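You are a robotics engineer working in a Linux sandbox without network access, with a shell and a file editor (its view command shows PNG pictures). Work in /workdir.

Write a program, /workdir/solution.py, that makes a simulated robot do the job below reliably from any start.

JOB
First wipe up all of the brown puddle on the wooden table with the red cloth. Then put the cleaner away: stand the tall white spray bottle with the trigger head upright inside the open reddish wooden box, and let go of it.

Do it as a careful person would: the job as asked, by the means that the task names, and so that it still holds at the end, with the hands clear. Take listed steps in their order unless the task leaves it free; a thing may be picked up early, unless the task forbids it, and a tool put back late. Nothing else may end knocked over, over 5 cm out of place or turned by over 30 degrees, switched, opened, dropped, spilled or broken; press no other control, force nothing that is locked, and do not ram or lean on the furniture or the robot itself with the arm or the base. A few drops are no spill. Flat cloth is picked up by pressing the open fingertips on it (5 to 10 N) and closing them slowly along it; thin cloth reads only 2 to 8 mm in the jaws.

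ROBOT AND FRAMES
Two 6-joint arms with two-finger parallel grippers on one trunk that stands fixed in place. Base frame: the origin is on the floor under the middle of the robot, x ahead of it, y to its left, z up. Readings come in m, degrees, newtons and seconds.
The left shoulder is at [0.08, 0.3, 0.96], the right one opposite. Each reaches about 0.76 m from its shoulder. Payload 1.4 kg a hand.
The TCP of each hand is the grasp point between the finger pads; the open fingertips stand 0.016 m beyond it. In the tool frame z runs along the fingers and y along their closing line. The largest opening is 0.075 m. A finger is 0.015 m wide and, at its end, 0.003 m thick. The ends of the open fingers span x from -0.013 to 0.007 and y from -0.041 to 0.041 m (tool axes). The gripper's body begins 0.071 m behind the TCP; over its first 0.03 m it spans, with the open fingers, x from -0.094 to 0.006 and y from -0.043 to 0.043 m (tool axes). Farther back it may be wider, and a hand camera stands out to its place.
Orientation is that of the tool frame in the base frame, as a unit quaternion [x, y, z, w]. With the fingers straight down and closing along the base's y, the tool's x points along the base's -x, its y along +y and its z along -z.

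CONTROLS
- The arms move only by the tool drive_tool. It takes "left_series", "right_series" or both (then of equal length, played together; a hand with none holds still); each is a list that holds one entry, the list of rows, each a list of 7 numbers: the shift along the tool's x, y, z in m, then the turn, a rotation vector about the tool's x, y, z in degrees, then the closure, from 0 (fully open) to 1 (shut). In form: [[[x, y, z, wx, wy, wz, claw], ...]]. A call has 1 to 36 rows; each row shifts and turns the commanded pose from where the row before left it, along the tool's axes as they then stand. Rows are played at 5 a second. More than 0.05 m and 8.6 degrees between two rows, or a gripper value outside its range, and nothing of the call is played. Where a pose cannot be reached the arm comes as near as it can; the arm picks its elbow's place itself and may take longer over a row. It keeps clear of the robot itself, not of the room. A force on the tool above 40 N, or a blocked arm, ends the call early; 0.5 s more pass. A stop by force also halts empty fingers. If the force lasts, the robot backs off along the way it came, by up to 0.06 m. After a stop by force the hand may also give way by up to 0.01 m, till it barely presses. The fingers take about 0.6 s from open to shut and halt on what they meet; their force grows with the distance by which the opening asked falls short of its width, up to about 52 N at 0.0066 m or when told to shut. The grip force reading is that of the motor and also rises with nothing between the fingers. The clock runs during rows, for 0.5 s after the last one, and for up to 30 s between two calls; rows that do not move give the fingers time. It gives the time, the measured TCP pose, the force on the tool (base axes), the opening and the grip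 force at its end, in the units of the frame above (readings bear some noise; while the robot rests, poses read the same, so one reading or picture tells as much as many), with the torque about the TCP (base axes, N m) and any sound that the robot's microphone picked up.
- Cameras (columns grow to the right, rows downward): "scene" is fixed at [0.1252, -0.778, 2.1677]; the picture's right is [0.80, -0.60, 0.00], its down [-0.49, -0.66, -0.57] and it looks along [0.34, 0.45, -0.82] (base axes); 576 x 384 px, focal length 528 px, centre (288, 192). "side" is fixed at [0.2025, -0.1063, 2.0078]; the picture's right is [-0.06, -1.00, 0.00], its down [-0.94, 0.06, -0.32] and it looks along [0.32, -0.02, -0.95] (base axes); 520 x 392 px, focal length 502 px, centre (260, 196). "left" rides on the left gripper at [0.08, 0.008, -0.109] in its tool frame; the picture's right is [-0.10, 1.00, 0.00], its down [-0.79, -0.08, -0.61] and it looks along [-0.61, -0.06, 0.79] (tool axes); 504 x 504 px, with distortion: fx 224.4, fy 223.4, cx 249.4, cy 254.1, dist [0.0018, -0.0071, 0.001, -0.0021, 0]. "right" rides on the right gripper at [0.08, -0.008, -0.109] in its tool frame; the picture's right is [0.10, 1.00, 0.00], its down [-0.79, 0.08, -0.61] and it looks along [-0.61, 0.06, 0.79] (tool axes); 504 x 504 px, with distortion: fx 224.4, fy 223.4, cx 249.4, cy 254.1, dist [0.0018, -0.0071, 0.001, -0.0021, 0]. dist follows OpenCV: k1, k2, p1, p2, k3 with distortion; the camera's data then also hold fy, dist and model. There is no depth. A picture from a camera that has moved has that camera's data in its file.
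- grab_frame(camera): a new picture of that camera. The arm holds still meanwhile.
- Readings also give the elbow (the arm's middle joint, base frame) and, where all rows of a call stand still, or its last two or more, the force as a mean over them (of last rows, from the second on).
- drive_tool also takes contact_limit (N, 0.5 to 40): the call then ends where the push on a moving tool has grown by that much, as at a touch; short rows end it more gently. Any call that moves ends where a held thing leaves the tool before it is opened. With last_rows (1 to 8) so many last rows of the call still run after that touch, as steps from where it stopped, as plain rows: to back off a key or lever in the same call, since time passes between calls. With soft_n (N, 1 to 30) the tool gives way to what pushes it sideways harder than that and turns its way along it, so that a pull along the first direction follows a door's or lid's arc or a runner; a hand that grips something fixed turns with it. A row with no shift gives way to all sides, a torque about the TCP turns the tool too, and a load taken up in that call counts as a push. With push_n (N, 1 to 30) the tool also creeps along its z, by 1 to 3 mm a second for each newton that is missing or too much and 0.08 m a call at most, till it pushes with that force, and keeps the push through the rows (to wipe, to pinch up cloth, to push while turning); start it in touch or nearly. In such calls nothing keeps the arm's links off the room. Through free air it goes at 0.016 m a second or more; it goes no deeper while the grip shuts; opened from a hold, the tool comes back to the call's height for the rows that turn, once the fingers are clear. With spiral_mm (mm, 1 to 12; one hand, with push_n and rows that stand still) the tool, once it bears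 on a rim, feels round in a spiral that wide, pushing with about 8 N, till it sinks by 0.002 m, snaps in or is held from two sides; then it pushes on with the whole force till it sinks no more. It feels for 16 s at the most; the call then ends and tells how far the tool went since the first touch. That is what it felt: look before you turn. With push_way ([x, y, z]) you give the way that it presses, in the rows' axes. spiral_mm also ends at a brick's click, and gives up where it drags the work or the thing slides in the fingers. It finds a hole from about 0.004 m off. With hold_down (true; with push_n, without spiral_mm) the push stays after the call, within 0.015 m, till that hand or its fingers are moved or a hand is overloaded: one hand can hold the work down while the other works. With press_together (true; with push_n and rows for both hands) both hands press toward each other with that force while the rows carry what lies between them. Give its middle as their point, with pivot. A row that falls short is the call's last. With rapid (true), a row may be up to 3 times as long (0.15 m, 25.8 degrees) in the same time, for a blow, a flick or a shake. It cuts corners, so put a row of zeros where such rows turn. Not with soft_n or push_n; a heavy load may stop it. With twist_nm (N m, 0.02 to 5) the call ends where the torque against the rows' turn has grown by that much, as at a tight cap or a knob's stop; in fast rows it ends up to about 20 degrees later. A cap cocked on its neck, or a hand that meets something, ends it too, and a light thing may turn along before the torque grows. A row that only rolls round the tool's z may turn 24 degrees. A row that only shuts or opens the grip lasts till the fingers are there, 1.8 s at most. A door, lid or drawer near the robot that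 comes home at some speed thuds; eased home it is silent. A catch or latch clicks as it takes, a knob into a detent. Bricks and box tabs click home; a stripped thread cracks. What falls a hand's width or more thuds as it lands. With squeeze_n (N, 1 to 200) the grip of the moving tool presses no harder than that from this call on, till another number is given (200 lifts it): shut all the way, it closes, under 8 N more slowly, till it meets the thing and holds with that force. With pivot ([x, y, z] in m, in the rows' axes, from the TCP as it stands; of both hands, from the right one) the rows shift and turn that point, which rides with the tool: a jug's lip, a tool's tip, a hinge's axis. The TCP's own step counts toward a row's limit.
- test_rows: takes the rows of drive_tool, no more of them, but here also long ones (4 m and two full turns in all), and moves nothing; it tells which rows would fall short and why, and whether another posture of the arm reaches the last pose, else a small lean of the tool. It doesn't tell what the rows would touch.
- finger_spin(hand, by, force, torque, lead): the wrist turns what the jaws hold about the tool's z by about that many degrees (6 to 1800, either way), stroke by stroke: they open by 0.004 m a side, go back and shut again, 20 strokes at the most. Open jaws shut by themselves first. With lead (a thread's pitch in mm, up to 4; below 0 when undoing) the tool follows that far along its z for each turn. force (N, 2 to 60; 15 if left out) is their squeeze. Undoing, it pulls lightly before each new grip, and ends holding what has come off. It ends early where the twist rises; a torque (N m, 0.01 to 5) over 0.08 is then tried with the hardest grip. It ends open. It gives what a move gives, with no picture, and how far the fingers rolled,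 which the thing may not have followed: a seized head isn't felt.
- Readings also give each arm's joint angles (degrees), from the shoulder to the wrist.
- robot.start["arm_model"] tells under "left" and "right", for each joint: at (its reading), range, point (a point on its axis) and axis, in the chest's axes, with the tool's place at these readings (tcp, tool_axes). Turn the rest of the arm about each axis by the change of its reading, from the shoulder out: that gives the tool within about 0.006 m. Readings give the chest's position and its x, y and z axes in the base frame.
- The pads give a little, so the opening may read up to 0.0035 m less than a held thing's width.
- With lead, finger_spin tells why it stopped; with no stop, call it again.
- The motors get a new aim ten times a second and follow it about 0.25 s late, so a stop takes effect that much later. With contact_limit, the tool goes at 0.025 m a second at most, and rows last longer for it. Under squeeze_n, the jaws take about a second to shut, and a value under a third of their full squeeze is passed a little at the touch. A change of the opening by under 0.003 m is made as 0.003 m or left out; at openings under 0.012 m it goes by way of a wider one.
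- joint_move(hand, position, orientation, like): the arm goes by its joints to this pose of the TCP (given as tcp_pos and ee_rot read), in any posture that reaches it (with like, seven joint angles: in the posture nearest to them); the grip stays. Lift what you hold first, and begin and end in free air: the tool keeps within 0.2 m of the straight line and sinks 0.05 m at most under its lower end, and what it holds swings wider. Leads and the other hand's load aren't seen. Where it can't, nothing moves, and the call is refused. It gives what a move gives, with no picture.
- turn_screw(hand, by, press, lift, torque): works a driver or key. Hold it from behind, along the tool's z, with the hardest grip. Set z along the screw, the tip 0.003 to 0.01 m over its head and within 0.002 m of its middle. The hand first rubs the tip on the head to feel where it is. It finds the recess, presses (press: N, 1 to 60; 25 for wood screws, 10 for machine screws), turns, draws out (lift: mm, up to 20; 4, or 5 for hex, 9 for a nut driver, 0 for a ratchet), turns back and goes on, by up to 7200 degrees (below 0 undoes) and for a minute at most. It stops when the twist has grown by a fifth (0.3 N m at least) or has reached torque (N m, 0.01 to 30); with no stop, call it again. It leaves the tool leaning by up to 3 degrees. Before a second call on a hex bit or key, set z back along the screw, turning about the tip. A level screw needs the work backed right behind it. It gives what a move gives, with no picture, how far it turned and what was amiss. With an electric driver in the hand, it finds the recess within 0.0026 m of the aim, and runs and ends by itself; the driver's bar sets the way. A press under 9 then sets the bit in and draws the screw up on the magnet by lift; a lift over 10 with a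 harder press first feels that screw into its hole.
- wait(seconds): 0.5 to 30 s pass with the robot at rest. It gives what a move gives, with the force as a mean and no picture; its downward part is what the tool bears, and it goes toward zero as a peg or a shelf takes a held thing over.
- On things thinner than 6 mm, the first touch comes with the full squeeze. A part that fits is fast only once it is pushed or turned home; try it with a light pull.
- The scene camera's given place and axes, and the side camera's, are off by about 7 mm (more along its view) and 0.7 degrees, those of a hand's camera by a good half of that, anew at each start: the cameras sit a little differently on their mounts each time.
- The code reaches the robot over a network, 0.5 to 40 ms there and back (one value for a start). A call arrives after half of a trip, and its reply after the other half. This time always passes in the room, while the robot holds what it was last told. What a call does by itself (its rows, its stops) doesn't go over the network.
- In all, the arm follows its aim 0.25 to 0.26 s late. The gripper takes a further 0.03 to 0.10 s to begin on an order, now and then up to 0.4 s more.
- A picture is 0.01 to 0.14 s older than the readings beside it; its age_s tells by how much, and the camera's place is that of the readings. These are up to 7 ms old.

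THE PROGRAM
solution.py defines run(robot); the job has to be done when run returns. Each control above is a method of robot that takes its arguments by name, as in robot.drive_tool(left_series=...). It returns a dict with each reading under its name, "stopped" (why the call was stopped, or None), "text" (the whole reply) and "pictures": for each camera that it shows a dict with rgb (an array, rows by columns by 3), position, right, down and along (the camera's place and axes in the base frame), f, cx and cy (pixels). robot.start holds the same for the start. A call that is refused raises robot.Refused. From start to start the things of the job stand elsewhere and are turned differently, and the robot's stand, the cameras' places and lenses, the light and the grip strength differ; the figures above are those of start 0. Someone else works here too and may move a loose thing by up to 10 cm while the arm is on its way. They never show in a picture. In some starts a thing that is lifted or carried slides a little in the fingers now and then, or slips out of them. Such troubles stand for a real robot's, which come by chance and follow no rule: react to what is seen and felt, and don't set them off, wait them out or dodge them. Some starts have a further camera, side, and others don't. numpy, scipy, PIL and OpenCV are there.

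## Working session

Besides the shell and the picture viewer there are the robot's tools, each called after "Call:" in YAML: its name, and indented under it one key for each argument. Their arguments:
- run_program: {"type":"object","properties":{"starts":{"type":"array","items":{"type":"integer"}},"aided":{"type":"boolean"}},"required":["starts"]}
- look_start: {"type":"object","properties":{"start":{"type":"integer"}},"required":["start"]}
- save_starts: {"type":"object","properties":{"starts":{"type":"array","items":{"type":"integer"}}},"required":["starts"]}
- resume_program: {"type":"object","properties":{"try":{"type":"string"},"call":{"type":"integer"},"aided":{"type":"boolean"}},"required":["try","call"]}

Start 0 reads:
time: 0.0
left_tcp_pos: [0.4, 0.3, 0.8853]
left_ee_rot: [0.004, 1.0, 0.004, 0.006]
left_wrist_force: [-0.4, -0.4, 0.1]
left_ft_torque: [0.0, 0.01, -0.02]
left_grip_width: 0.075
left_gripper_force: 0.0
left_joint angles: [0.2, 26.7, 0.0, 93.1, 59.5, 90.4, -0.3]
left_elbow: [0.199, 0.2989, 1.1959]
right_tcp_pos: [0.3068, -0.302, 0.8844]
right_ee_rot: [0.0, 1.0, -0.004, 0.003]
right_wrist_force: [-0.4, 0.1, -0.7]
right_ft_torque: [-0.04, 0.0, -0.02]
right_grip_width: 0.075
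right_gripper_force: 0.1
right_joint angles: [-0.2, 7.9, 0.0, 118.3, 53.4, 90.4, -0.2]
right_elbow: [0.116, -0.3, 1.2211]
chest position: [0.0, -0.0001, 0.9601]
chest axes: [[1.0, 0.0, 0.0], [0.0, 1.0, 0.0], [0.0, 0.0, 1.0]]
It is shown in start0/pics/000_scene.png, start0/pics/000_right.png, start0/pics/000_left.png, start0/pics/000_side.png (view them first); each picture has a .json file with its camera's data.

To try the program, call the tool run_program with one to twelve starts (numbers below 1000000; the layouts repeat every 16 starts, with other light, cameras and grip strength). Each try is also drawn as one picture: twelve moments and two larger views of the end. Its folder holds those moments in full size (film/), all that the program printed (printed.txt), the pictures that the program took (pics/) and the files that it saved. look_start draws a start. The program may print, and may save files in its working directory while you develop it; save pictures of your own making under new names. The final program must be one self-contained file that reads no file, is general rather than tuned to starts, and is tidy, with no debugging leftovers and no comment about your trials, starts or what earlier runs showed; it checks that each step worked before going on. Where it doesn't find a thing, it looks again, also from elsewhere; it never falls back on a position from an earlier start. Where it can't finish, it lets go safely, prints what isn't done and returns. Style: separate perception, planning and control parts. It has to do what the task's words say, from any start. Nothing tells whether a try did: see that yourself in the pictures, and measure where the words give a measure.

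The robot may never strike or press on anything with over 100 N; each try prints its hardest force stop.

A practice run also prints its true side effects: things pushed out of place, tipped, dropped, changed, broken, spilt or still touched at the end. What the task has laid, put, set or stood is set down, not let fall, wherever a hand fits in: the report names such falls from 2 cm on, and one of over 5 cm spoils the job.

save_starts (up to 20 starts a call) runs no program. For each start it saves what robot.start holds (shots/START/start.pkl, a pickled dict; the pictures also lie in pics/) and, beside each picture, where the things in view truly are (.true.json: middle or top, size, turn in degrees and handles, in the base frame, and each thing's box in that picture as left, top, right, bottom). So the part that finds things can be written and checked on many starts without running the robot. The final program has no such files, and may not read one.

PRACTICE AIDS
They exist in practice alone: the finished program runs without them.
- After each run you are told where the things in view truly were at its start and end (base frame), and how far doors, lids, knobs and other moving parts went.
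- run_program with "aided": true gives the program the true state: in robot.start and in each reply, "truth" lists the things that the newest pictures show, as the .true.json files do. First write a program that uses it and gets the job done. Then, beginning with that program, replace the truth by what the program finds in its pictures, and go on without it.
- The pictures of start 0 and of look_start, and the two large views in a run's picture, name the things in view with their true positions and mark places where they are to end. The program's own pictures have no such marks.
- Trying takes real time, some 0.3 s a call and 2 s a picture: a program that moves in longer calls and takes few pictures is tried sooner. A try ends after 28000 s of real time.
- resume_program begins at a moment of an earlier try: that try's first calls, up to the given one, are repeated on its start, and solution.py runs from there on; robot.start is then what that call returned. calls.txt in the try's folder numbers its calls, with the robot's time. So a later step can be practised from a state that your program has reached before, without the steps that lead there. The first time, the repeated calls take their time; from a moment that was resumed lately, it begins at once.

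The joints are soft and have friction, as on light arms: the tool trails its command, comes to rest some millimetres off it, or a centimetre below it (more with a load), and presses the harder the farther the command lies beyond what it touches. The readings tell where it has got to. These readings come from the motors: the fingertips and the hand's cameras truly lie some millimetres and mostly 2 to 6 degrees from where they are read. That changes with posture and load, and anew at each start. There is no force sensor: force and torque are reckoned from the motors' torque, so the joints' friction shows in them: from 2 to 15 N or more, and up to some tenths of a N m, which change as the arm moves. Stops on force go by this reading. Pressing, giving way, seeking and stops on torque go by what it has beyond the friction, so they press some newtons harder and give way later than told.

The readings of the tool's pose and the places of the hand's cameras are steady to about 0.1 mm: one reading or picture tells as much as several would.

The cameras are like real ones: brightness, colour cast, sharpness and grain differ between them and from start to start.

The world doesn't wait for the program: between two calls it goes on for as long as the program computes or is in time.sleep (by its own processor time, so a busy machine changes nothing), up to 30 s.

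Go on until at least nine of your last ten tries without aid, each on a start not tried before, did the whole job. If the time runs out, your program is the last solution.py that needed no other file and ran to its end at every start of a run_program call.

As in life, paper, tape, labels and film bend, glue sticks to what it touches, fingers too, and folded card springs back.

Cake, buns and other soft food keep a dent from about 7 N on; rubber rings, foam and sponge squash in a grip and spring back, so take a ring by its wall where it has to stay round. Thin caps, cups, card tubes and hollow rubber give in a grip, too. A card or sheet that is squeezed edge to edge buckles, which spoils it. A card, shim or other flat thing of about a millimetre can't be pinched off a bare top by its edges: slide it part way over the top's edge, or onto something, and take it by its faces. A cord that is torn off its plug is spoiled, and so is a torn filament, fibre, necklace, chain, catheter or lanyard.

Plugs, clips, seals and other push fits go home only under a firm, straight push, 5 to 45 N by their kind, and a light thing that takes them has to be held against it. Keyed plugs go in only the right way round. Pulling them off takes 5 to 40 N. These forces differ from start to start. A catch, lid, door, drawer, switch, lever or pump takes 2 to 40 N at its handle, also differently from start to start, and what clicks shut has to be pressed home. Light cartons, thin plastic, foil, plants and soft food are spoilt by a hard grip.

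```bash
cd /workdir; ls -laR . | head -50; cat start0/pics/*.json; nproc; python3 -c "import cv2, scipy, numpy; print(cv2.__version__, scipy.__version__, numpy.__version__)"; pip list 2>/dev/null
```

```text
.:
total 16
drwxr-xr-x  4 agent agent 4096 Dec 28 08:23 .
drwxr-xr-x 22 root  root  4096 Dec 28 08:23 ..
drwxr-xr-x  2 agent agent 4096 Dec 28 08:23 pics
drwxr-xr-x  3 agent agent 4096 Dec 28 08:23 start0

./pics:
total 8
drwxr-xr-x 2 agent agent 4096 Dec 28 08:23 .
drwxr-xr-x 4 agent agent 4096 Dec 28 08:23 ..

./start0:
total 12
drwxr-xr-x 3 agent agent 4096 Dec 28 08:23 .
drwxr-xr-x 4 agent agent 4096 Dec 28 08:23 ..
drwxr-xr-x 2 agent agent 4096 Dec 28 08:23 pics

./start0/pics:
total 1376
drwxr-xr-x 2 agent agent   4096 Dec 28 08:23 .
drwxr-xr-x 3 agent agent   4096 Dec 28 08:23 ..
-rw-r--r-- 1 agent agent    277 Jan  1  1970 000_left.json
-rw-r--r-- 1 agent agent 364330 Jan  1  1970 000_left.png
-rw-r--r-- 1 agent agent    277 Jan  1  1970 000_right.json
-rw-r--r-- 1 agent agent 372314 Jan  1  1970 000_right.png
-rw-r--r-- 1 agent agent    198 Jan  1  1970 000_scene.json
-rw-r--r-- 1 agent agent 344748 Jan  1  1970 000_scene.png
-rw-r--r-- 1 agent agent    198 Jan  1  1970 000_side.json
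-rw-r--r-- 1 agent agent 298431 Jan  1  1970 000_side.png
{"position": [0.3196, 0.3069, 0.9931], "right": [0.1047, 0.9945, 0.0087], "down": [0.7788, -0.0875, 0.6212], "along": [0.6184, -0.0583, -0.7837], "f": 224.4, "cx": 249.4, "cy": 254.1, "fy": 223.4, "dist": [0.0018, -0.0071, 0.001, -0.0021, 0], "model": "radial", "age_s": 0.106}{"position": [0.2262, -0.3087, 0.9933], "right": [-0.0998, 0.995, -0.0066], "down": [0.7828, 0.0825, 0.6168], "along": [0.6143, 0.0563, -0.7871], "f": 224.4, "cx": 249.4, "cy": 254.1, "fy": 223.4, "dist": [0.0018, -0.0071, 0.001, -0.0021, 0], "model": "radial", "age_s": 0.105}{"position": [0.1252, -0.778, 2.1677], "right": [0.8005, -0.5993, 0.0], "down": [-0.4938, -0.6596, -0.5667], "along": [0.3396, 0.4537, -0.8239], "f": 527.5, "cx": 288.0, "cy": 192.0, "age_s": 0.089}{"position": [0.2025, -0.1063, 2.0078], "right": [-0.0624, -0.9981, 0.0], "down": [-0.9445, 0.059, -0.323], "along": [0.3224, -0.0201, -0.9464], "f": 501.8, "cx": 260.0, "cy": 196.0, "age_s": 0.101}2
4.12.0 1.16.1 2.3.5
```

View /workdir/start0/pics/000_scene.png

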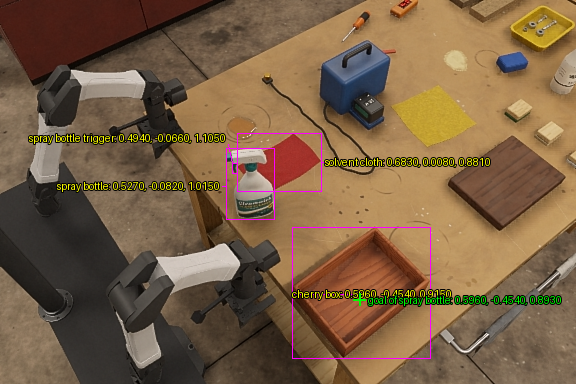

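View /workdir/start0/pics/000_side.png

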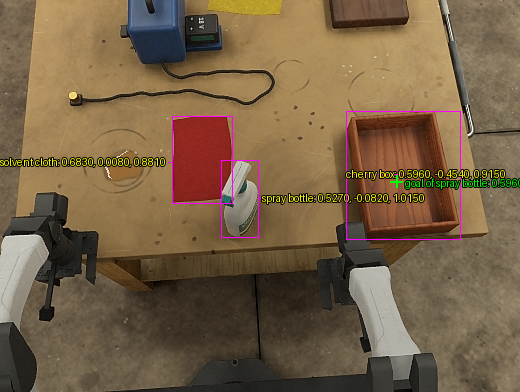

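View /workdir/start0/pics/000_left.png

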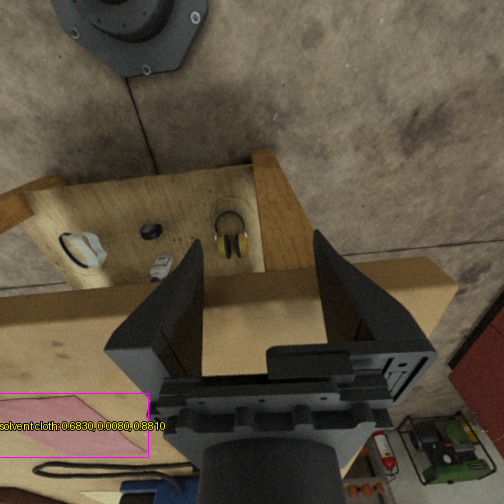

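View /workdir/start0/pics/000_right.png

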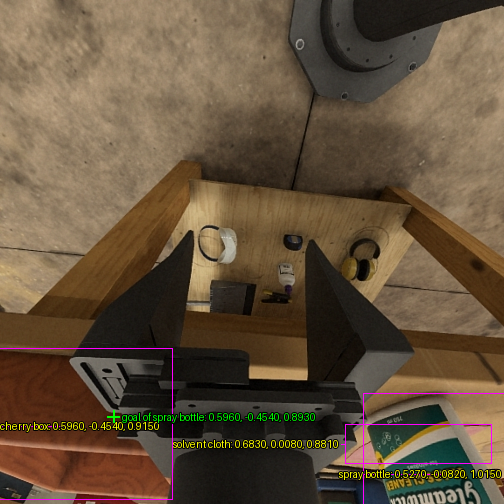

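Call:
save_starts:
  starts: [0,1,2,3,4,5,6,7,8,9,10,11,12,13,14,15]

```text
shots/0: start.pkl, pics/000_scene.true.json, pics/000_right.true.json, pics/000_left.true.json, pics/000_side.true.json
shots/1: start.pkl, pics/000_scene.true.json, pics/000_right.true.json, pics/000_left.true.json, pics/000_side.true.json
shots/2: start.pkl, pics/000_scene.true.json, pics/000_right.true.json, pics/000_left.true.json, pics/000_side.true.json
shots/3: start.pkl, pics/000_scene.true.json, pics/000_right.true.json, pics/000_left.true.json, pics/000_side.true.json
shots/4: start.pkl, pics/000_scene.true.json, pics/000_right.true.json, pics/000_left.true.json, pics/000_side.true.json
shots/5: start.pkl, pics/000_scene.true.json, pics/000_right.true.json, pics/000_left.true.json, pics/000_side.true.json
shots/6: start.pkl, pics/000_scene.true.json, pics/000_right.true.json, pics/000_left.true.json, pics/000_side.true.json
shots/7: start.pkl, pics/000_scene.true.json, pics/000_right.true.json, pics/000_left.true.json, pics/000_side.true.json
shots/8: start.pkl, pics/000_scene.true.json, pics/000_right.true.json, pics/000_left.true.json, pics/000_side.true.json
shots/9: start.pkl, pics/000_scene.true.json, pics/000_right.true.json, pics/000_left.true.json, pics/000_side.true.json
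shots/10: start.pkl, pics/000_scene.true.json, pics/000_right.true.json, pics/000_left.true.json, pics/000_side.true.json
shots/11: start.pkl, pics/000_scene.true.json, pics/000_right.true.json, pics/000_left.true.json, pics/000_side.true.json
shots/12: start.pkl, pics/000_scene.true.json, pics/000_right.true.json, pics/000_left.true.json, pics/000_side.true.json
shots/13: start.pkl, pics/000_scene.true.json, pics/000_right.true.json, pics/000_left.true.json, pics/000_side.true.json
shots/14: start.pkl, pics/000_scene.true.json, pics/000_right.true.json, pics/000_left.true.json, pics/000_side.true.json
shots/15: start.pkl, pics/000_scene.true.json, pics/000_right.true.json, pics/000_left.true.json, pics/000_side.true.json
```

```bash
cd /workdir; ls shots/0 shots/0/pics; cat shots/0/pics/000_scene.true.json; echo; python3 -c "
import pickle,numpy as np
d=pickle.load(open('shots/0/start.pkl','rb'))
for k,v in d.items():
    if k=='pictures':
        for c,p in v.items():
            print(c,{kk:(vv if kk!='rgb' else vv.shape) for kk,vv in p.items()})
    else: print(k,':',v)
"
```

```text
shots/0:
pics
start.pkl

shots/0/pics:
000_left.json
000_left.png
000_left.true.json
000_right.json
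000_right.png
000_right.true.json
000_scene.json
000_scene.png
000_scene.true.json
000_side.json
000_side.png
000_side.true.json
{"time_s": 0.0, "things": [{"name": "solvent cloth", "centre": [0.683, 0.008, 0.881], "corners": [[0.573, 0.079, 0.881], [0.574, -0.06, 0.881], [0.79, -0.058, 0.881], [0.789, 0.08, 0.881]], "top_z": 0.883, "own_corners": [[0.573, 0.079, 0.881], [0.574, -0.06, 0.881], [0.79, -0.058, 0.881], [0.789, 0.08, 0.881]], "lies_open": 1.0, "box": [237, 133, 321, 191]}, {"name": "spray bottle", "centre": [0.527, -0.082, 1.015], "size": [0.111, 0.058, 0.27], "yaw": -26.0, "tilt": 0, "foot_top_z": [0.88, 1.15], "box": [226, 148, 274, 219]}, {"name": "cherry box", "centre": [0.596, -0.454, 0.915], "size": [0.2, 0.28, 0.07], "yaw": -89.0, "tilt": 0, "foot_top_z": [0.88, 0.95], "box": [292, 227, 430, 358]}, {"name": "spray bottle trigger", "centre": [0.494, -0.066, 1.105], "handles": [[0.488, -0.063, 1.1]], "moves": "turns", "axis": [-0.44, -0.9, 0.0], "pivot": [0.498, -0.068, 1.128], "now": -0.0, "shut_open": [0.0, 20.0], "box": [232, 163, 237, 173]}]}
stopped : None
text : time: 0.0
left_tcp_pos: [0.4, 0.3, 0.8853]
left_ee_rot: [0.004, 1.0, 0.004, 0.006]
left_wrist_force: [-0.4, -0.4, 0.1]
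left_ft_torque: [0.0, 0.01, -0.02]
left_grip_width: 0.075
left_gripper_force: 0.0
left_joint angles: [0.2, 26.7, 0.0, 93.1, 59.5, 90.4, -0.3]
left_elbow: [0.199, 0.2989, 1.1959]
right_tcp_pos: [0.3068, -0.302, 0.8844]
right_ee_rot: [0.0, 1.0, -0.004, 0.003]
right_wrist_force: [-0.4, 0.1, -0.7]
right_ft_torque: [-0.04, 0.0, -0.02]
right_grip_width: 0.075
right_gripper_force: 0.1
right_joint angles: [-0.2, 7.9, 0.0, 118.3, 53.4, 90.4, -0.2]
right_elbow: [0.116, -0.3, 1.2211]
chest position: [0.0, -0.0001, 0.9601]
chest axes: [[1.0, 0.0, 0.0], [0.0, 1.0, 0.0], [0.0, 0.0, 1.0]]
time : 0.0
left_tcp_pos : [0.4, 0.3, 0.8853]
left_ee_rot : [0.004, 1.0, 0.004, 0.006]
left_wrist_force : [-0.4, -0.4, 0.1]
left_ft_torque : [0.0, 0.01, -0.02]
left_grip_width : 0.075
left_gripper_force : 0.0
left_joint angles : [0.2, 26.7, 0.0, 93.1, 59.5, 90.4, -0.3]
left_elbow : [0.199, 0.2989, 1.1959]
right_tcp_pos : [0.3068, -0.302, 0.8844]
right_ee_rot : [0.0, 1.0, -0.004, 0.003]
right_wrist_force : [-0.4, 0.1, -0.7]
right_ft_torque : [-0.04, 0.0, -0.02]
right_grip_width : 0.075
right_gripper_force : 0.1
right_joint angles : [-0.2, 7.9, 0.0, 118.3, 53.4, 90.4, -0.2]
right_elbow : [0.116, -0.3, 1.2211]
chest position : [0.0, -0.0001, 0.9601]
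chest axes : [[1.0, 0.0, 0.0], [0.0, 1.0, 0.0], [0.0, 0.0, 1.0]]
scene {'position': array([ 0.1252, -0.778 ,  2.1677]), 'right': array([ 0.8005, -0.5993,  0.    ]), 'down': array([-0.4938, -0.6596, -0.5667]), 'along': array([ 0.3396,  0.4537, -0.8239]), 'f': 527.5, 'cx': 288.0, 'cy': 192.0, 'age_s': 0.089, 'rgb': (384, 576, 3)}
right {'position': array([ 0.2262, -0.3087,  0.9933]), 'right': array([-0.0998,  0.995 , -0.0066]), 'down': array([0.7828, 0.0825, 0.6168]), 'along': array([ 0.6143,  0.0563, -0.7871]), 'f': 224.4, 'cx': 249.4, 'cy': 254.1, 'fy': 223.4, 'dist': array([ 0.0018, -0.0071,  0.001 , -0.0021,  0.    ]), 'model': 'radial', 'age_s': 0.105, 'rgb': (504, 504, 3)}
left {'position': array([0.3196, 0.3069, 0.9931]), 'right': array([0.1047, 0.9945, 0.0087]), 'down': array([ 0.7788, -0.0875,  0.6212]), 'along': array([ 0.6184, -0.0583, -0.7837]), 'f': 224.4, 'cx': 249.4, 'cy': 254.1, 'fy': 223.4, 'dist': array([ 0.0018, -0.0071,  0.001 , -0.0021,  0.    ]), 'model': 'radial', 'age_s': 0.106, 'rgb': (504, 504, 3)}
side {'position': array([ 0.2025, -0.1063,  2.0078]), 'right': array([-0.0624, -0.9981,  0.    ]), 'down': array([-0.9445,  0.059 , -0.323 ]), 'along': array([ 0.3224, -0.0201, -0.9464]), 'f': 501.8, 'cx': 260.0, 'cy': 196.0, 'age_s': 0.101, 'rgb': (392, 520, 3)}
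arm_model : {'left': {'at': [0.23, 26.71, 0.0, 93.09, 59.52, 90.38, -0.28], 'range': [[-148.0, 173.0], [-88.0, 118.0], [0.0, 0.0], [2.0, 175.0], [-88.0, 88.0], [2.0, 178.0], [-118.0, 118.0]], 'point': [[0.06, 0.3, -0.0409], [0.08, 0.2999, 0.0], [0.08, 0.2999, 0.0], [0.1987, 0.2994, 0.2358], [0.4411, 0.2984, 0.1661], [0.4815, 0.2983, 0.0926], [0.4424, 0.2987, 0.0568]], 'axis': [[0.0, 0.0, -1.0], [0.0041, 1.0, 0.0], [0.0, 0.0, 0.0], [0.0041, 1.0, 0.0], [0.0041, 1.0, 0.0], [0.9999, -0.0041, 0.0117], [-0.0118, -0.0066, 0.9999]], 'slides': [False, False, False, False, False, False, False], 'tcp': [0.3999, 0.2999, -0.0747], 'tool_axes': [[-0.9999, 0.009, -0.0117], [0.0089, 0.9999, 0.0067], [0.0118, 0.0066, -0.9999]]}, 'right': {'at': [-0.16, 7.9, 0.0, 118.35, 53.41, 90.36, -0.21], 'range': [[-148.0, 173.0], [-88.0, 118.0], [0.0, 0.0], [2.0, 175.0], [-88.0, 88.0], [2.0, 178.0], [-118.0, 118.0]], 'point': [[0.06, -0.3, -0.0409], [0.08, -0.3, 0.0], [0.08, -0.3, 0.0], [0.1163, -0.3001, 0.2615], [0.3494, -0.3008, 0.165], [0.3893, -0.3009, 0.0912], [0.35, -0.301, 0.0557]], 'axis': [[0.0, 0.0, 1.0], [0.0028, 1.0, 0.0], [0.0, 0.0, 0.0], [0.0028, 1.0, 0.0], [0.0028, 1.0, 0.0], [-1.0, 0.0028, -0.0059], [0.0059, -0.0064, -1.0]], 'slides': [False, False, False, False, False, False, False], 'tcp': [0.3068, -0.3019, -0.0755], 'tool_axes': [[-1.0, -0.0008, -0.0059], [-0.0008, 1.0, -0.0064], [0.0059, -0.0064, -1.0]]}}
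```

```bash
cd /workdir; mkdir -p dev v; cat > dev/montage.py <<'E'
import pickle,numpy as np,cv2,sys,json
from PIL import Image
def load(s): return pickle.load(open(f'shots/{s}/start.pkl','rb'))
if __name__=='__main__':
    for cam in ['scene','side']:
      for part in range(2):
        ims=[]
        for s in range(part*8,part*8+8):
            d=load(s)
            im=np.zeros((400,600,3),np.uint8)
            if cam in d['pictures']:
                r=d['pictures'][cam]['rgb']; h,w=r.shape[:2]
                im[:min(h,400),:min(w,600)]=r[:400,:600]
            cv2.putText(im,str(s),(5,25),0,0.9,(255,255,0),2)
            ims.append(im)
        ims.append(np.zeros_like(ims[0]))
        Image.fromarray(np.vstack([np.hstack(ims[i*3:i*3+3]) for i in range(3)])).save(f'v/m_{cam}{part}.png')
    for s in range(16):
        d=load(s)
        t=json.load(open(f'shots/{s}/pics/000_scene.true.json'))
        print(s,{c:(p['rgb'].shape,np.round(p['position'],2).tolist(),p['f']) for c,p in d['pictures'].items() if c in('scene','side')}, d['left_tcp_pos'],d['right_tcp_pos'],d['chest position'])
        print('   ',json.dumps(t))
E
python3 dev/montage.py
```

```text
0 {'scene': ((384, 576, 3), [0.13, -0.78, 2.17], 527.5), 'side': ((392, 520, 3), [0.2, -0.11, 2.01], 501.8)} [0.4, 0.3, 0.8853] [0.3068, -0.302, 0.8844] [0.0, -0.0001, 0.9601]
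    {"time_s": 0.0, "things": [{"name": "solvent cloth", "centre": [0.683, 0.008, 0.881], "corners": [[0.573, 0.079, 0.881], [0.574, -0.06, 0.881], [0.79, -0.058, 0.881], [0.789, 0.08, 0.881]], "top_z": 0.883, "own_corners": [[0.573, 0.079, 0.881], [0.574, -0.06, 0.881], [0.79, -0.058, 0.881], [0.789, 0.08, 0.881]], "lies_open": 1.0, "box": [237, 133, 321, 191]}, {"name": "spray bottle", "centre": [0.527, -0.082, 1.015], "size": [0.111, 0.058, 0.27], "yaw": -26.0, "tilt": 0, "foot_top_z": [0.88, 1.15], "box": [226, 148, 274, 219]}, {"name": "cherry box", "centre": [0.596, -0.454, 0.915], "size": [0.2, 0.28, 0.07], "yaw": -89.0, "tilt": 0, "foot_top_z": [0.88, 0.95], "box": [292, 227, 430, 358]}, {"name": "spray bottle trigger", "centre": [0.494, -0.066, 1.105], "handles": [[0.488, -0.063, 1.1]], "moves": "turns", "axis": [-0.44, -0.9, 0.0], "pivot": [0.498, -0.068, 1.128], "now": -0.0, "shut_open": [0.0, 20.0], "box": [232, 163, 237, 173]}]}
1 {'scene': ((384, 576, 3), [0.17, 0.56, 1.74], 370.4), 'side': ((392, 520, 3), [0.27, 0.03, 2.0], 480.8)} [0.3984, 0.2997, 0.8852] [0.3974, -0.2976, 0.8843] [0.0001, -0.0001, 0.9599]
    {"time_s": 0.0, "things": [{"name": "solvent cloth", "centre": [0.683, 0.258, 0.881], "corners": [[0.573, 0.329, 0.881], [0.574, 0.19, 0.881], [0.79, 0.192, 0.881], [0.789, 0.33, 0.881]], "top_z": 0.883, "own_corners": [[0.573, 0.329, 0.881], [0.574, 0.19, 0.881], [0.79, 0.192, 0.881], [0.789, 0.33, 0.881]], "lies_open": 1.0, "box": [191, 232, 262, 310]}, {"name": "spray bottle", "centre": [0.668, 0.03, 1.015], "size": [0.111, 0.058, 0.27], "yaw": 25.0, "tilt": 0, "foot_top_z": [0.88, 1.15], "box": [279, 153, 320, 233]}, {"name": "cherry box", "centre": [0.752, -0.25, 0.915], "size": [0.2, 0.28, 0.07], "yaw": 168.0, "tilt": 0, "foot_top_z": [0.88, 0.95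], "box": [286, 127, 387, 202]}, {"name": "spray bottle trigger", "centre": [0.635, 0.014, 1.105], "handles": [[0.628, 0.011, 1.1]], "moves": "turns", "axis": [0.42, -0.91, 0.0], "pivot": [0.638, 0.016, 1.128], "now": -0.0, "shut_open": [0.0, 20.0], "box": [309, 167, 315, 181]}]}
2 {'scene': ((384, 576, 3), [1.02, 0.3, 1.91], 420.5), 'side': ((392, 520, 3), [0.76, -0.46, 2.1], 321.9)} [0.3985, 0.2991, 0.886] [0.3975, -0.2994, 0.8848] [0.0001, -0.0001, 0.9599]
    {"time_s": 0.0, "things": [{"name": "solvent cloth", "centre": [0.683, 0.008, 0.881], "corners": [[0.573, 0.079, 0.881], [0.574, -0.06, 0.881], [0.79, -0.058, 0.881], [0.789, 0.08, 0.881]], "top_z": 0.883, "own_corners": [[0.573, 0.079, 0.881], [0.574, -0.06, 0.881], [0.79, -0.058, 0.881], [0.789, 0.08, 0.881]], "lies_open": 1.0, "box": [288, 254, 388, 341]}, {"name": "spray bottle", "centre": [0.559, -0.228, 1.015], "size": [0.111, 0.058, 0.27], "yaw": 114.0, "tilt": 0, "foot_top_z": [0.88, 1.15], "box": [306, 137, 344, 219]}, {"name": "cherry box", "centre": [0.712, -0.525, 0.915], "size": [0.2, 0.28, 0.07], "yaw": 40.0, "tilt": 0, "foot_top_z": [0.88, 0.95], "box": [169, 121, 279, 201]}, {"name": "spray bottle trigger", "centre": [0.574, -0.262, 1.105], "handles": [[0.577, -0.268, 1.1]], "moves": "turns", "axis": [0.91, 0.41, 0.0], "pivot": [0.572, -0.258, 1.128], "now": -0.0, "shut_open": [0.0, 20.0], "box": [311, 149, 316, 160]}]}
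3 {'scene': ((384, 576, 3), [1.0, -0.45, 1.85], 353.0), 'side': ((392, 520, 3), [0.26, 0.14, 1.99], 464.0)} [0.3972, 0.3009, 0.8893] [0.3977, -0.298, 0.8871] [-0.0, -0.0001, 0.9601]
    {"time_s": 0.0, "things": [{"name": "solvent cloth", "centre": [0.683, 0.258, 0.881], "corners": [[0.573, 0.329, 0.881], [0.574, 0.19, 0.881], [0.79, 0.192, 0.881], [0.789, 0.33, 0.881]], "top_z": 0.883, "own_corners": [[0.573, 0.329, 0.881], [0.574, 0.19, 0.881], [0.79, 0.192, 0.881], [0.789, 0.33, 0.881]], "lies_open": 1.0, "box": [327, 127, 403, 185]}, {"name": "spray bottle", "centre": [0.622, 0.054, 1.015], "size": [0.111, 0.058, 0.27], "yaw": 44.0, "tilt": 0, "foot_top_z": [0.88, 1.15], "box": [295, 122, 332, 188]}, {"name": "cherry box", "centre": [0.751, -0.255, 0.915], "size": [0.2, 0.28, 0.07], "yaw": 172.0, "tilt": 0, "foot_top_z": [0.88, 0.95], "box": [207, 212, 337, 339]}, {"name": "spray bottle trigger", "centre": [0.596, 0.029, 1.105], "handles": [[0.591, 0.024, 1.1]], "moves": "turns", "axis": [0.69, -0.72, 0.0], "pivot": [0.599, 0.032, 1.128], "now": -0.0, "shut_open": [0.0, 20.0], "box": [299, 133, 305, 144]}]}
4 {'scene': ((384, 576, 3), [0.34, -0.84, 1.86], 485.3), 'side': ((392, 520, 3), [0.68, -0.3, 2.13], 362.3)} [0.3967, 0.2984, 0.886] [0.398, -0.3006, 0.8844] [0.0, -0.0, 0.9601]
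    {"time_s": 0.0, "things": [{"name": "solvent cloth", "centre": [0.683, 0.008, 0.881], "corners": [[0.573, 0.079, 0.881], [0.574, -0.06, 0.881], [0.79, -0.058, 0.881], [0.789, 0.08, 0.881]], "top_z": 0.883, "own_corners": [[0.573, 0.079, 0.881], [0.574, -0.06, 0.881], [0.79, -0.058, 0.881], [0.789, 0.08, 0.881]], "lies_open": 1.0, "box": [198, 139, 291, 201]}, {"name": "spray bottle", "centre": [0.645, -0.165, 1.015], "size": [0.111, 0.058, 0.27], "yaw": 74.0, "tilt": 0, "foot_top_z": [0.88, 1.15], "box": [247, 134, 275, 233]}, {"name": "cherry box", "centre": [0.681, -0.532, 0.915], "size": [0.2, 0.28, 0.07], "yaw": -54.0, "tilt": 0, "foot_top_z": [0.88, 0.95], "box": [288, 247, 427, 384]}, {"name": "spray bottle trigger", "centre": [0.635, -0.201, 1.105], "handles": [[0.634, -0.207, 1.1]], "moves": "turns", "axis": [0.96, -0.27, 0.0], "pivot": [0.637, -0.197, 1.128], "now": -0.0, "shut_open": [0.0, 20.0], "box": [257, 163, 265, 178]}]}
5 {'scene': ((384, 576, 3), [1.44, -0.07, 1.57], 492.4), 'side': ((392, 520, 3), [0.47, 0.07, 2.05], 485.9)} [0.3962, 0.3003, 0.8846] [0.3981, -0.3016, 0.8833] [-0.0, -0.0001, 0.96]
    {"time_s": 0.0, "things": [{"name": "solvent cloth", "centre": [0.683, 0.058, 0.881], "corners": [[0.573, 0.129, 0.881], [0.574, -0.01, 0.881], [0.79, -0.008, 0.881], [0.789, 0.13, 0.881]], "top_z": 0.883, "own_corners": [[0.573, 0.129, 0.881], [0.574, -0.01, 0.881], [0.79, -0.008, 0.881], [0.789, 0.13, 0.881]], "lies_open": 1.0, "box": [350, 258, 430, 338]}, {"name": "spray bottle", "centre": [0.558, -0.113, 1.015], "size": [0.111, 0.058, 0.27], "yaw": -43.0, "tilt": 0, "foot_top_z": [0.88, 1.15], "box": [284, 136, 331, 262]}, {"name": "cherry box", "centre": [0.717, -0.392, 0.915], "size": [0.2, 0.28, 0.07], "yaw": -103.0, "tilt": 0, "foot_top_z": [0.88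, 0.95], "box": [70, 218, 236, 355]}, {"name": "spray bottle trigger", "centre": [0.532, -0.088, 1.105], "handles": [[0.527, -0.083, 1.1]], "moves": "turns", "axis": [-0.69, -0.73, 0.0], "pivot": [0.535, -0.091, 1.128], "now": -0.0, "shut_open": [0.0, 20.0], "box": [318, 151, 325, 169]}]}
6 {'scene': ((384, 576, 3), [0.22, 0.6, 1.61], 333.7), 'side': ((392, 520, 3), [0.3, 0.02, 2.02], 502.8)} [0.3982, 0.3005, 0.8848] [0.3963, -0.3002, 0.8841] [-0.0, 0.0001, 0.96]
    {"time_s": 0.0, "things": [{"name": "solvent cloth", "centre": [0.683, 0.058, 0.881], "corners": [[0.573, 0.129, 0.881], [0.574, -0.01, 0.881], [0.79, -0.008, 0.881], [0.789, 0.13, 0.881]], "top_z": 0.883, "own_corners": [[0.573, 0.129, 0.881], [0.574, -0.01, 0.881], [0.79, -0.008, 0.881], [0.789, 0.13, 0.881]], "lies_open": 1.0, "box": [192, 210, 278, 260]}, {"name": "spray bottle", "centre": [0.698, -0.168, 1.015], "size": [0.111, 0.058, 0.27], "yaw": 21.0, "tilt": 0, "foot_top_z": [0.88, 1.15], "box": [252, 119, 286, 196]}, {"name": "cherry box", "centre": [0.622, -0.399, 0.915], "size": [0.2, 0.28, 0.07], "yaw": -27.0, "tilt": 0, "foot_top_z": [0.88, 0.95], "box": [273, 128, 354, 190]}, {"name": "spray bottle trigger", "centre": [0.663, -0.181, 1.105], "handles": [[0.657, -0.183, 1.1]], "moves": "turns", "axis": [0.36, -0.93, 0.0], "pivot": [0.667, -0.179, 1.128], "now": -0.0, "shut_open": [0.0, 20.0], "box": [277, 129, 282, 143]}]}
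7 {'scene': ((384, 576, 3), [1.24, -0.42, 1.78], 425.7), 'side': ((392, 520, 3), [0.49, -0.36, 2.02], 521.9)} [0.3993, 0.301, 0.8854] [0.3995, -0.3025, 0.8845] [-0.0001, 0.0001, 0.96]
    {"time_s": 0.0, "things": [{"name": "solvent cloth", "centre": [0.683, 0.058, 0.881], "corners": [[0.573, 0.129, 0.881], [0.574, -0.01, 0.881], [0.79, -0.008, 0.881], [0.789, 0.13, 0.881]], "top_z": 0.883, "own_corners": [[0.573, 0.129, 0.881], [0.574, -0.01, 0.881], [0.79, -0.008, 0.881], [0.789, 0.13, 0.881]], "lies_open": 1.0, "box": [305, 156, 392, 230]}, {"name": "spray bottle", "centre": [0.626, -0.153, 1.015], "size": [0.111, 0.058, 0.27], "yaw": 7.0, "tilt": 0, "foot_top_z": [0.88, 1.15], "box": [247, 117, 284, 221]}, {"name": "cherry box", "centre": [0.728, -0.373, 0.915], "size": [0.2, 0.28, 0.07], "yaw": 106.0, "tilt": 0, "foot_top_z": [0.88, 0.95], "box": [126, 198, 274, 344]}, {"name": "spray bottle trigger", "centre": [0.589, -0.158, 1.105], "handles": [[0.582, -0.159, 1.1]], "moves": "turns", "axis": [0.12, -0.99, 0.0], "pivot": [0.593, -0.157, 1.128], "now": -0.0, "shut_open": [0.0, 20.0], "box": [251, 133, 258, 145]}]}
8 {'scene': ((384, 576, 3), [0.17, -0.68, 1.83], 519.9), 'side': ((392, 520, 3), [0.95, -0.3, 2.07], 424.2)} [0.3967, 0.3001, 0.8855] [0.3975, -0.2979, 0.8843] [-0.0, -0.0002, 0.9599]
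    {"time_s": 0.0, "things": [{"name": "solvent cloth", "centre": [0.683, 0.058, 0.881], "corners": [[0.573, 0.129, 0.881], [0.574, -0.01, 0.881], [0.79, -0.008, 0.881], [0.789, 0.13, 0.881]], "top_z": 0.883, "own_corners": [[0.573, 0.129, 0.881], [0.574, -0.01, 0.881], [0.79, -0.008, 0.881], [0.789, 0.13, 0.881]], "lies_open": 1.0, "box": [153, 141, 255, 216]}, {"name": "spray bottle", "centre": [0.757, -0.224, 1.015], "size": [0.111, 0.058, 0.27], "yaw": 136.0, "tilt": 0, "foot_top_z": [0.88, 1.15], "box": [287, 129, 345, 228]}, {"name": "cherry box", "centre": [0.747, -0.459, 0.915], "size": [0.2, 0.28, 0.07], "yaw": 127.0, "tilt": 0, "foot_top_z": [0.88, 0.95], "box": [345, 206, 456, 346]}, {"name": "spray bottle trigger", "centre": [0.783, -0.249, 1.105], "handles": [[0.788, -0.254, 1.1]], "moves": "turns", "axis": [0.69, 0.72, 0.0], "pivot": [0.78, -0.246, 1.128], "now": -0.0, "shut_open": [0.0, 20.0], "box": [331, 145, 337, 160]}]}
9 {'scene': ((384, 576, 3), [1.47, -0.77, 1.77], 527.5), 'side': ((392, 520, 3), [0.24, -0.02, 2.02], 538.5)} [0.3974, 0.3002, 0.8854] [0.3993, -0.3001, 0.8844] [0.0001, -0.0, 0.96]
    {"time_s": 0.0, "things": [{"name": "solvent cloth", "centre": [0.683, 0.058, 0.881], "corners": [[0.573, 0.129, 0.881], [0.574, -0.01, 0.881], [0.79, -0.008, 0.881], [0.789, 0.13, 0.881]], "top_z": 0.883, "own_corners": [[0.573, 0.129, 0.881], [0.574, -0.01, 0.881], [0.79, -0.008, 0.881], [0.789, 0.13, 0.881]], "lies_open": 1.0, "box": [315, 182, 407, 240]}, {"name": "spray bottle", "centre": [0.527, -0.159, 1.015], "size": [0.111, 0.058, 0.27], "yaw": -124.0, "tilt": 0, "foot_top_z": [0.88, 1.15], "box": [239, 121, 282, 217]}, {"name": "cherry box", "centre": [0.669, -0.413, 0.915], "size": [0.2, 0.28, 0.07], "yaw": -4.0, "tilt": 0, "foot_top_z": [0.88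, 0.95], "box": [127, 216, 279, 337]}, {"name": "spray bottle trigger", "centre": [0.548, -0.129, 1.105], "handles": [[0.552, -0.123, 1.1]], "moves": "turns", "axis": [-0.83, 0.56, 0.0], "pivot": [0.546, -0.132, 1.128], "now": -0.0, "shut_open": [0.0, 20.0], "box": [271, 133, 277, 149]}]}
10 {'scene': ((384, 576, 3), [0.25, -0.85, 1.69], 520.0), 'side': ((392, 520, 3), [0.81, -0.36, 2.05], 375.3)} [0.3981, 0.3012, 0.8871] [0.398, -0.2996, 0.8855] [-0.0001, 0.0, 0.96]
    {"time_s": 0.0, "things": [{"name": "solvent cloth", "centre": [0.683, 0.058, 0.881], "corners": [[0.573, 0.129, 0.881], [0.574, -0.01, 0.881], [0.79, -0.008, 0.881], [0.789, 0.13, 0.881]], "top_z": 0.883, "own_corners": [[0.573, 0.129, 0.881], [0.574, -0.01, 0.881], [0.79, -0.008, 0.881], [0.789, 0.13, 0.881]], "lies_open": 1.0, "box": [197, 161, 302, 212]}, {"name": "spray bottle", "centre": [0.535, -0.099, 1.015], "size": [0.111, 0.058, 0.27], "yaw": 169.0, "tilt": 0, "foot_top_z": [0.88, 1.15], "box": [189, 140, 246, 235]}, {"name": "cherry box", "centre": [0.749, -0.402, 0.915], "size": [0.2, 0.28, 0.07], "yaw": 68.0, "tilt": 0, "foot_top_z": [0.88, 0.95], "box": [313, 236, 496, 362]}, {"name": "spray bottle trigger", "centre": [0.571, -0.107, 1.105], "handles": [[0.578, -0.108, 1.1]], "moves": "turns", "axis": [0.2, 0.98, 0.0], "pivot": [0.567, -0.106, 1.128], "now": -0.0, "shut_open": [0.0, 20.0], "box": [229, 156, 237, 175]}]}
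11 {'scene': ((384, 576, 3), [0.7, 0.5, 1.81], 354.8), 'side': ((392, 520, 3), [0.62, -0.27, 2.07], 354.7)} [0.3967, 0.2979, 0.8856] [0.3079, -0.2984, 0.8846] [0.0001, -0.0001, 0.9601]
    {"time_s": 0.0, "things": [{"name": "solvent cloth", "centre": [0.683, 0.058, 0.881], "corners": [[0.573, 0.129, 0.881], [0.574, -0.01, 0.881], [0.79, -0.008, 0.881], [0.789, 0.13, 0.881]], "top_z": 0.883, "own_corners": [[0.573, 0.129, 0.881], [0.574, -0.01, 0.881], [0.79, -0.008, 0.881], [0.789, 0.13, 0.881]], "lies_open": 1.0, "box": [219, 255, 304, 315]}, {"name": "spray bottle", "centre": [0.636, -0.116, 1.015], "size": [0.111, 0.058, 0.27], "yaw": -51.0, "tilt": 0, "foot_top_z": [0.88, 1.15], "box": [248, 163, 281, 239]}, {"name": "cherry box", "centre": [0.609, -0.44, 0.915], "size": [0.2, 0.28, 0.07], "yaw": 29.0, "tilt": 0, "foot_top_z": [0.88, 0.95], "box": [213, 112, 306, 187]}, {"name": "spray bottle trigger", "centre": [0.613, -0.088, 1.105], "handles": [[0.609, -0.082, 1.1]], "moves": "turns", "axis": [-0.77, -0.63, 0.0], "pivot": [0.616, -0.091, 1.128], "now": -0.0, "shut_open": [0.0, 20.0], "box": [270, 184, 277, 195]}]}
12 {'scene': ((384, 576, 3), [1.08, -0.76, 1.75], 395.0), 'side': ((392, 520, 3), [0.4, -0.21, 2.08], 491.6)} [0.393, 0.3011, 0.8927] [0.3982, -0.3011, 0.8844] [-0.0, -0.0002, 0.9599]
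    {"time_s": 0.0, "things": [{"name": "solvent cloth", "centre": [0.683, 0.058, 0.881], "corners": [[0.573, 0.129, 0.881], [0.574, -0.01, 0.881], [0.79, -0.008, 0.881], [0.789, 0.13, 0.881]], "top_z": 0.883, "own_corners": [[0.573, 0.129, 0.881], [0.574, -0.01, 0.881], [0.79, -0.008, 0.881], [0.789, 0.13, 0.881]], "lies_open": 1.0, "box": [323, 120, 407, 177]}, {"name": "spray bottle", "centre": [0.648, -0.187, 1.015], "size": [0.111, 0.058, 0.27], "yaw": 48.0, "tilt": 0, "foot_top_z": [0.88, 1.15], "box": [286, 111, 328, 196]}, {"name": "cherry box", "centre": [0.689, -0.443, 0.915], "size": [0.2, 0.28, 0.07], "yaw": 28.0, "tilt": 0, "foot_top_z": [0.88, 0.95], "box": [188, 191, 305, 322]}, {"name": "spray bottle trigger", "centre": [0.624, -0.214, 1.105], "handles": [[0.619, -0.219, 1.1]], "moves": "turns", "axis": [0.75, -0.66, 0.0], "pivot": [0.627, -0.211, 1.128], "now": -0.0, "shut_open": [0.0, 20.0], "box": [291, 125, 298, 139]}]}
13 {'scene': ((384, 576, 3), [1.62, -0.76, 1.77], 527.5), 'side': ((392, 520, 3), [0.68, 0.23, 2.03], 369.3)} [0.3976, 0.3011, 0.8854] [0.3936, -0.3019, 0.8847] [-0.0, -0.0001, 0.96]
    {"time_s": 0.0, "things": [{"name": "solvent cloth", "centre": [0.683, 0.058, 0.881], "corners": [[0.573, 0.129, 0.881], [0.574, -0.01, 0.881], [0.79, -0.008, 0.881], [0.789, 0.13, 0.881]], "top_z": 0.883, "own_corners": [[0.573, 0.129, 0.881], [0.574, -0.01, 0.881], [0.79, -0.008, 0.881], [0.789, 0.13, 0.881]], "lies_open": 1.0, "box": [319, 174, 404, 227]}, {"name": "spray bottle", "centre": [0.721, -0.207, 1.015], "size": [0.111, 0.058, 0.27], "yaw": 172.0, "tilt": 0, "foot_top_z": [0.88, 1.15], "box": [273, 143, 302, 249]}, {"name": "cherry box", "centre": [0.738, -0.47, 0.915], "size": [0.2, 0.28, 0.07], "yaw": 4.0, "tilt": 0, "foot_top_z": [0.88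, 0.95], "box": [118, 214, 268, 333]}, {"name": "spray bottle trigger", "centre": [0.758, -0.212, 1.105], "handles": [[0.765, -0.213, 1.1]], "moves": "turns", "axis": [0.14, 0.99, 0.0], "pivot": [0.754, -0.212, 1.128], "now": -0.0, "shut_open": [0.0, 20.0], "box": [291, 165, 298, 182]}]}
14 {'scene': ((384, 576, 3), [0.98, -0.61, 1.81], 422.0), 'side': ((392, 520, 3), [0.39, -0.32, 2.05], 398.0)} [0.3972, 0.3009, 0.8853] [0.3062, -0.3021, 0.8844] [0.0001, 0.0, 0.9602]
    {"time_s": 0.0, "things": [{"name": "solvent cloth", "centre": [0.683, 0.058, 0.881], "corners": [[0.573, 0.129, 0.881], [0.574, -0.01, 0.881], [0.79, -0.008, 0.881], [0.789, 0.13, 0.881]], "top_z": 0.883, "own_corners": [[0.573, 0.129, 0.881], [0.574, -0.01, 0.881], [0.79, -0.008, 0.881], [0.789, 0.13, 0.881]], "lies_open": 1.0, "box": [346, 143, 440, 217]}, {"name": "spray bottle", "centre": [0.574, -0.104, 1.015], "size": [0.111, 0.058, 0.27], "yaw": -17.0, "tilt": 0, "foot_top_z": [0.88, 1.15], "box": [308, 102, 342, 204]}, {"name": "cherry box", "centre": [0.557, -0.463, 0.915], "size": [0.2, 0.28, 0.07], "yaw": 4.0, "tilt": 0, "foot_top_z": [0.88, 0.95], "box": [130, 195, 283, 343]}, {"name": "spray bottle trigger", "centre": [0.539, -0.093, 1.105], "handles": [[0.532, -0.091, 1.1]], "moves": "turns", "axis": [-0.3, -0.96, 0.0], "pivot": [0.543, -0.095, 1.128], "now": -0.0, "shut_open": [0.0, 20.0], "box": [316, 117, 322, 129]}]}
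15 {'scene': ((384, 576, 3), [-0.0, -0.58, 1.77], 510.4), 'side': ((392, 520, 3), [0.4, -0.25, 2.08], 480.1)} [0.3977, 0.2995, 0.8853] [0.3982, -0.3029, 0.8844] [0.0001, 0.0, 0.9599]
    {"time_s": 0.0, "things": [{"name": "solvent cloth", "centre": [0.683, 0.058, 0.881], "corners": [[0.573, 0.129, 0.881], [0.574, -0.01, 0.881], [0.79, -0.008, 0.881], [0.789, 0.13, 0.881]], "top_z": 0.883, "own_corners": [[0.573, 0.129, 0.881], [0.574, -0.01, 0.881], [0.79, -0.008, 0.881], [0.789, 0.13, 0.881]], "lies_open": 1.0, "box": [161, 141, 257, 213]}, {"name": "spray bottle", "centre": [0.623, -0.262, 1.015], "size": [0.111, 0.058, 0.27], "yaw": 76.0, "tilt": 0, "foot_top_z": [0.88, 1.15], "box": [290, 146, 343, 260]}, {"name": "cherry box", "centre": [0.679, -0.51, 0.915], "size": [0.2, 0.28, 0.07], "yaw": -101.0, "tilt": 0, "foot_top_z": [0.88, 0.95], "box": [349, 196, 511, 352]}, {"name": "spray bottle trigger", "centre": [0.615, -0.298, 1.105], "handles": [[0.613, -0.305, 1.1]], "moves": "turns", "axis": [0.97, -0.24, 0.0], "pivot": [0.616, -0.294, 1.128], "now": -0.0, "shut_open": [0.0, 20.0], "box": [327, 175, 336, 193]}]}
```

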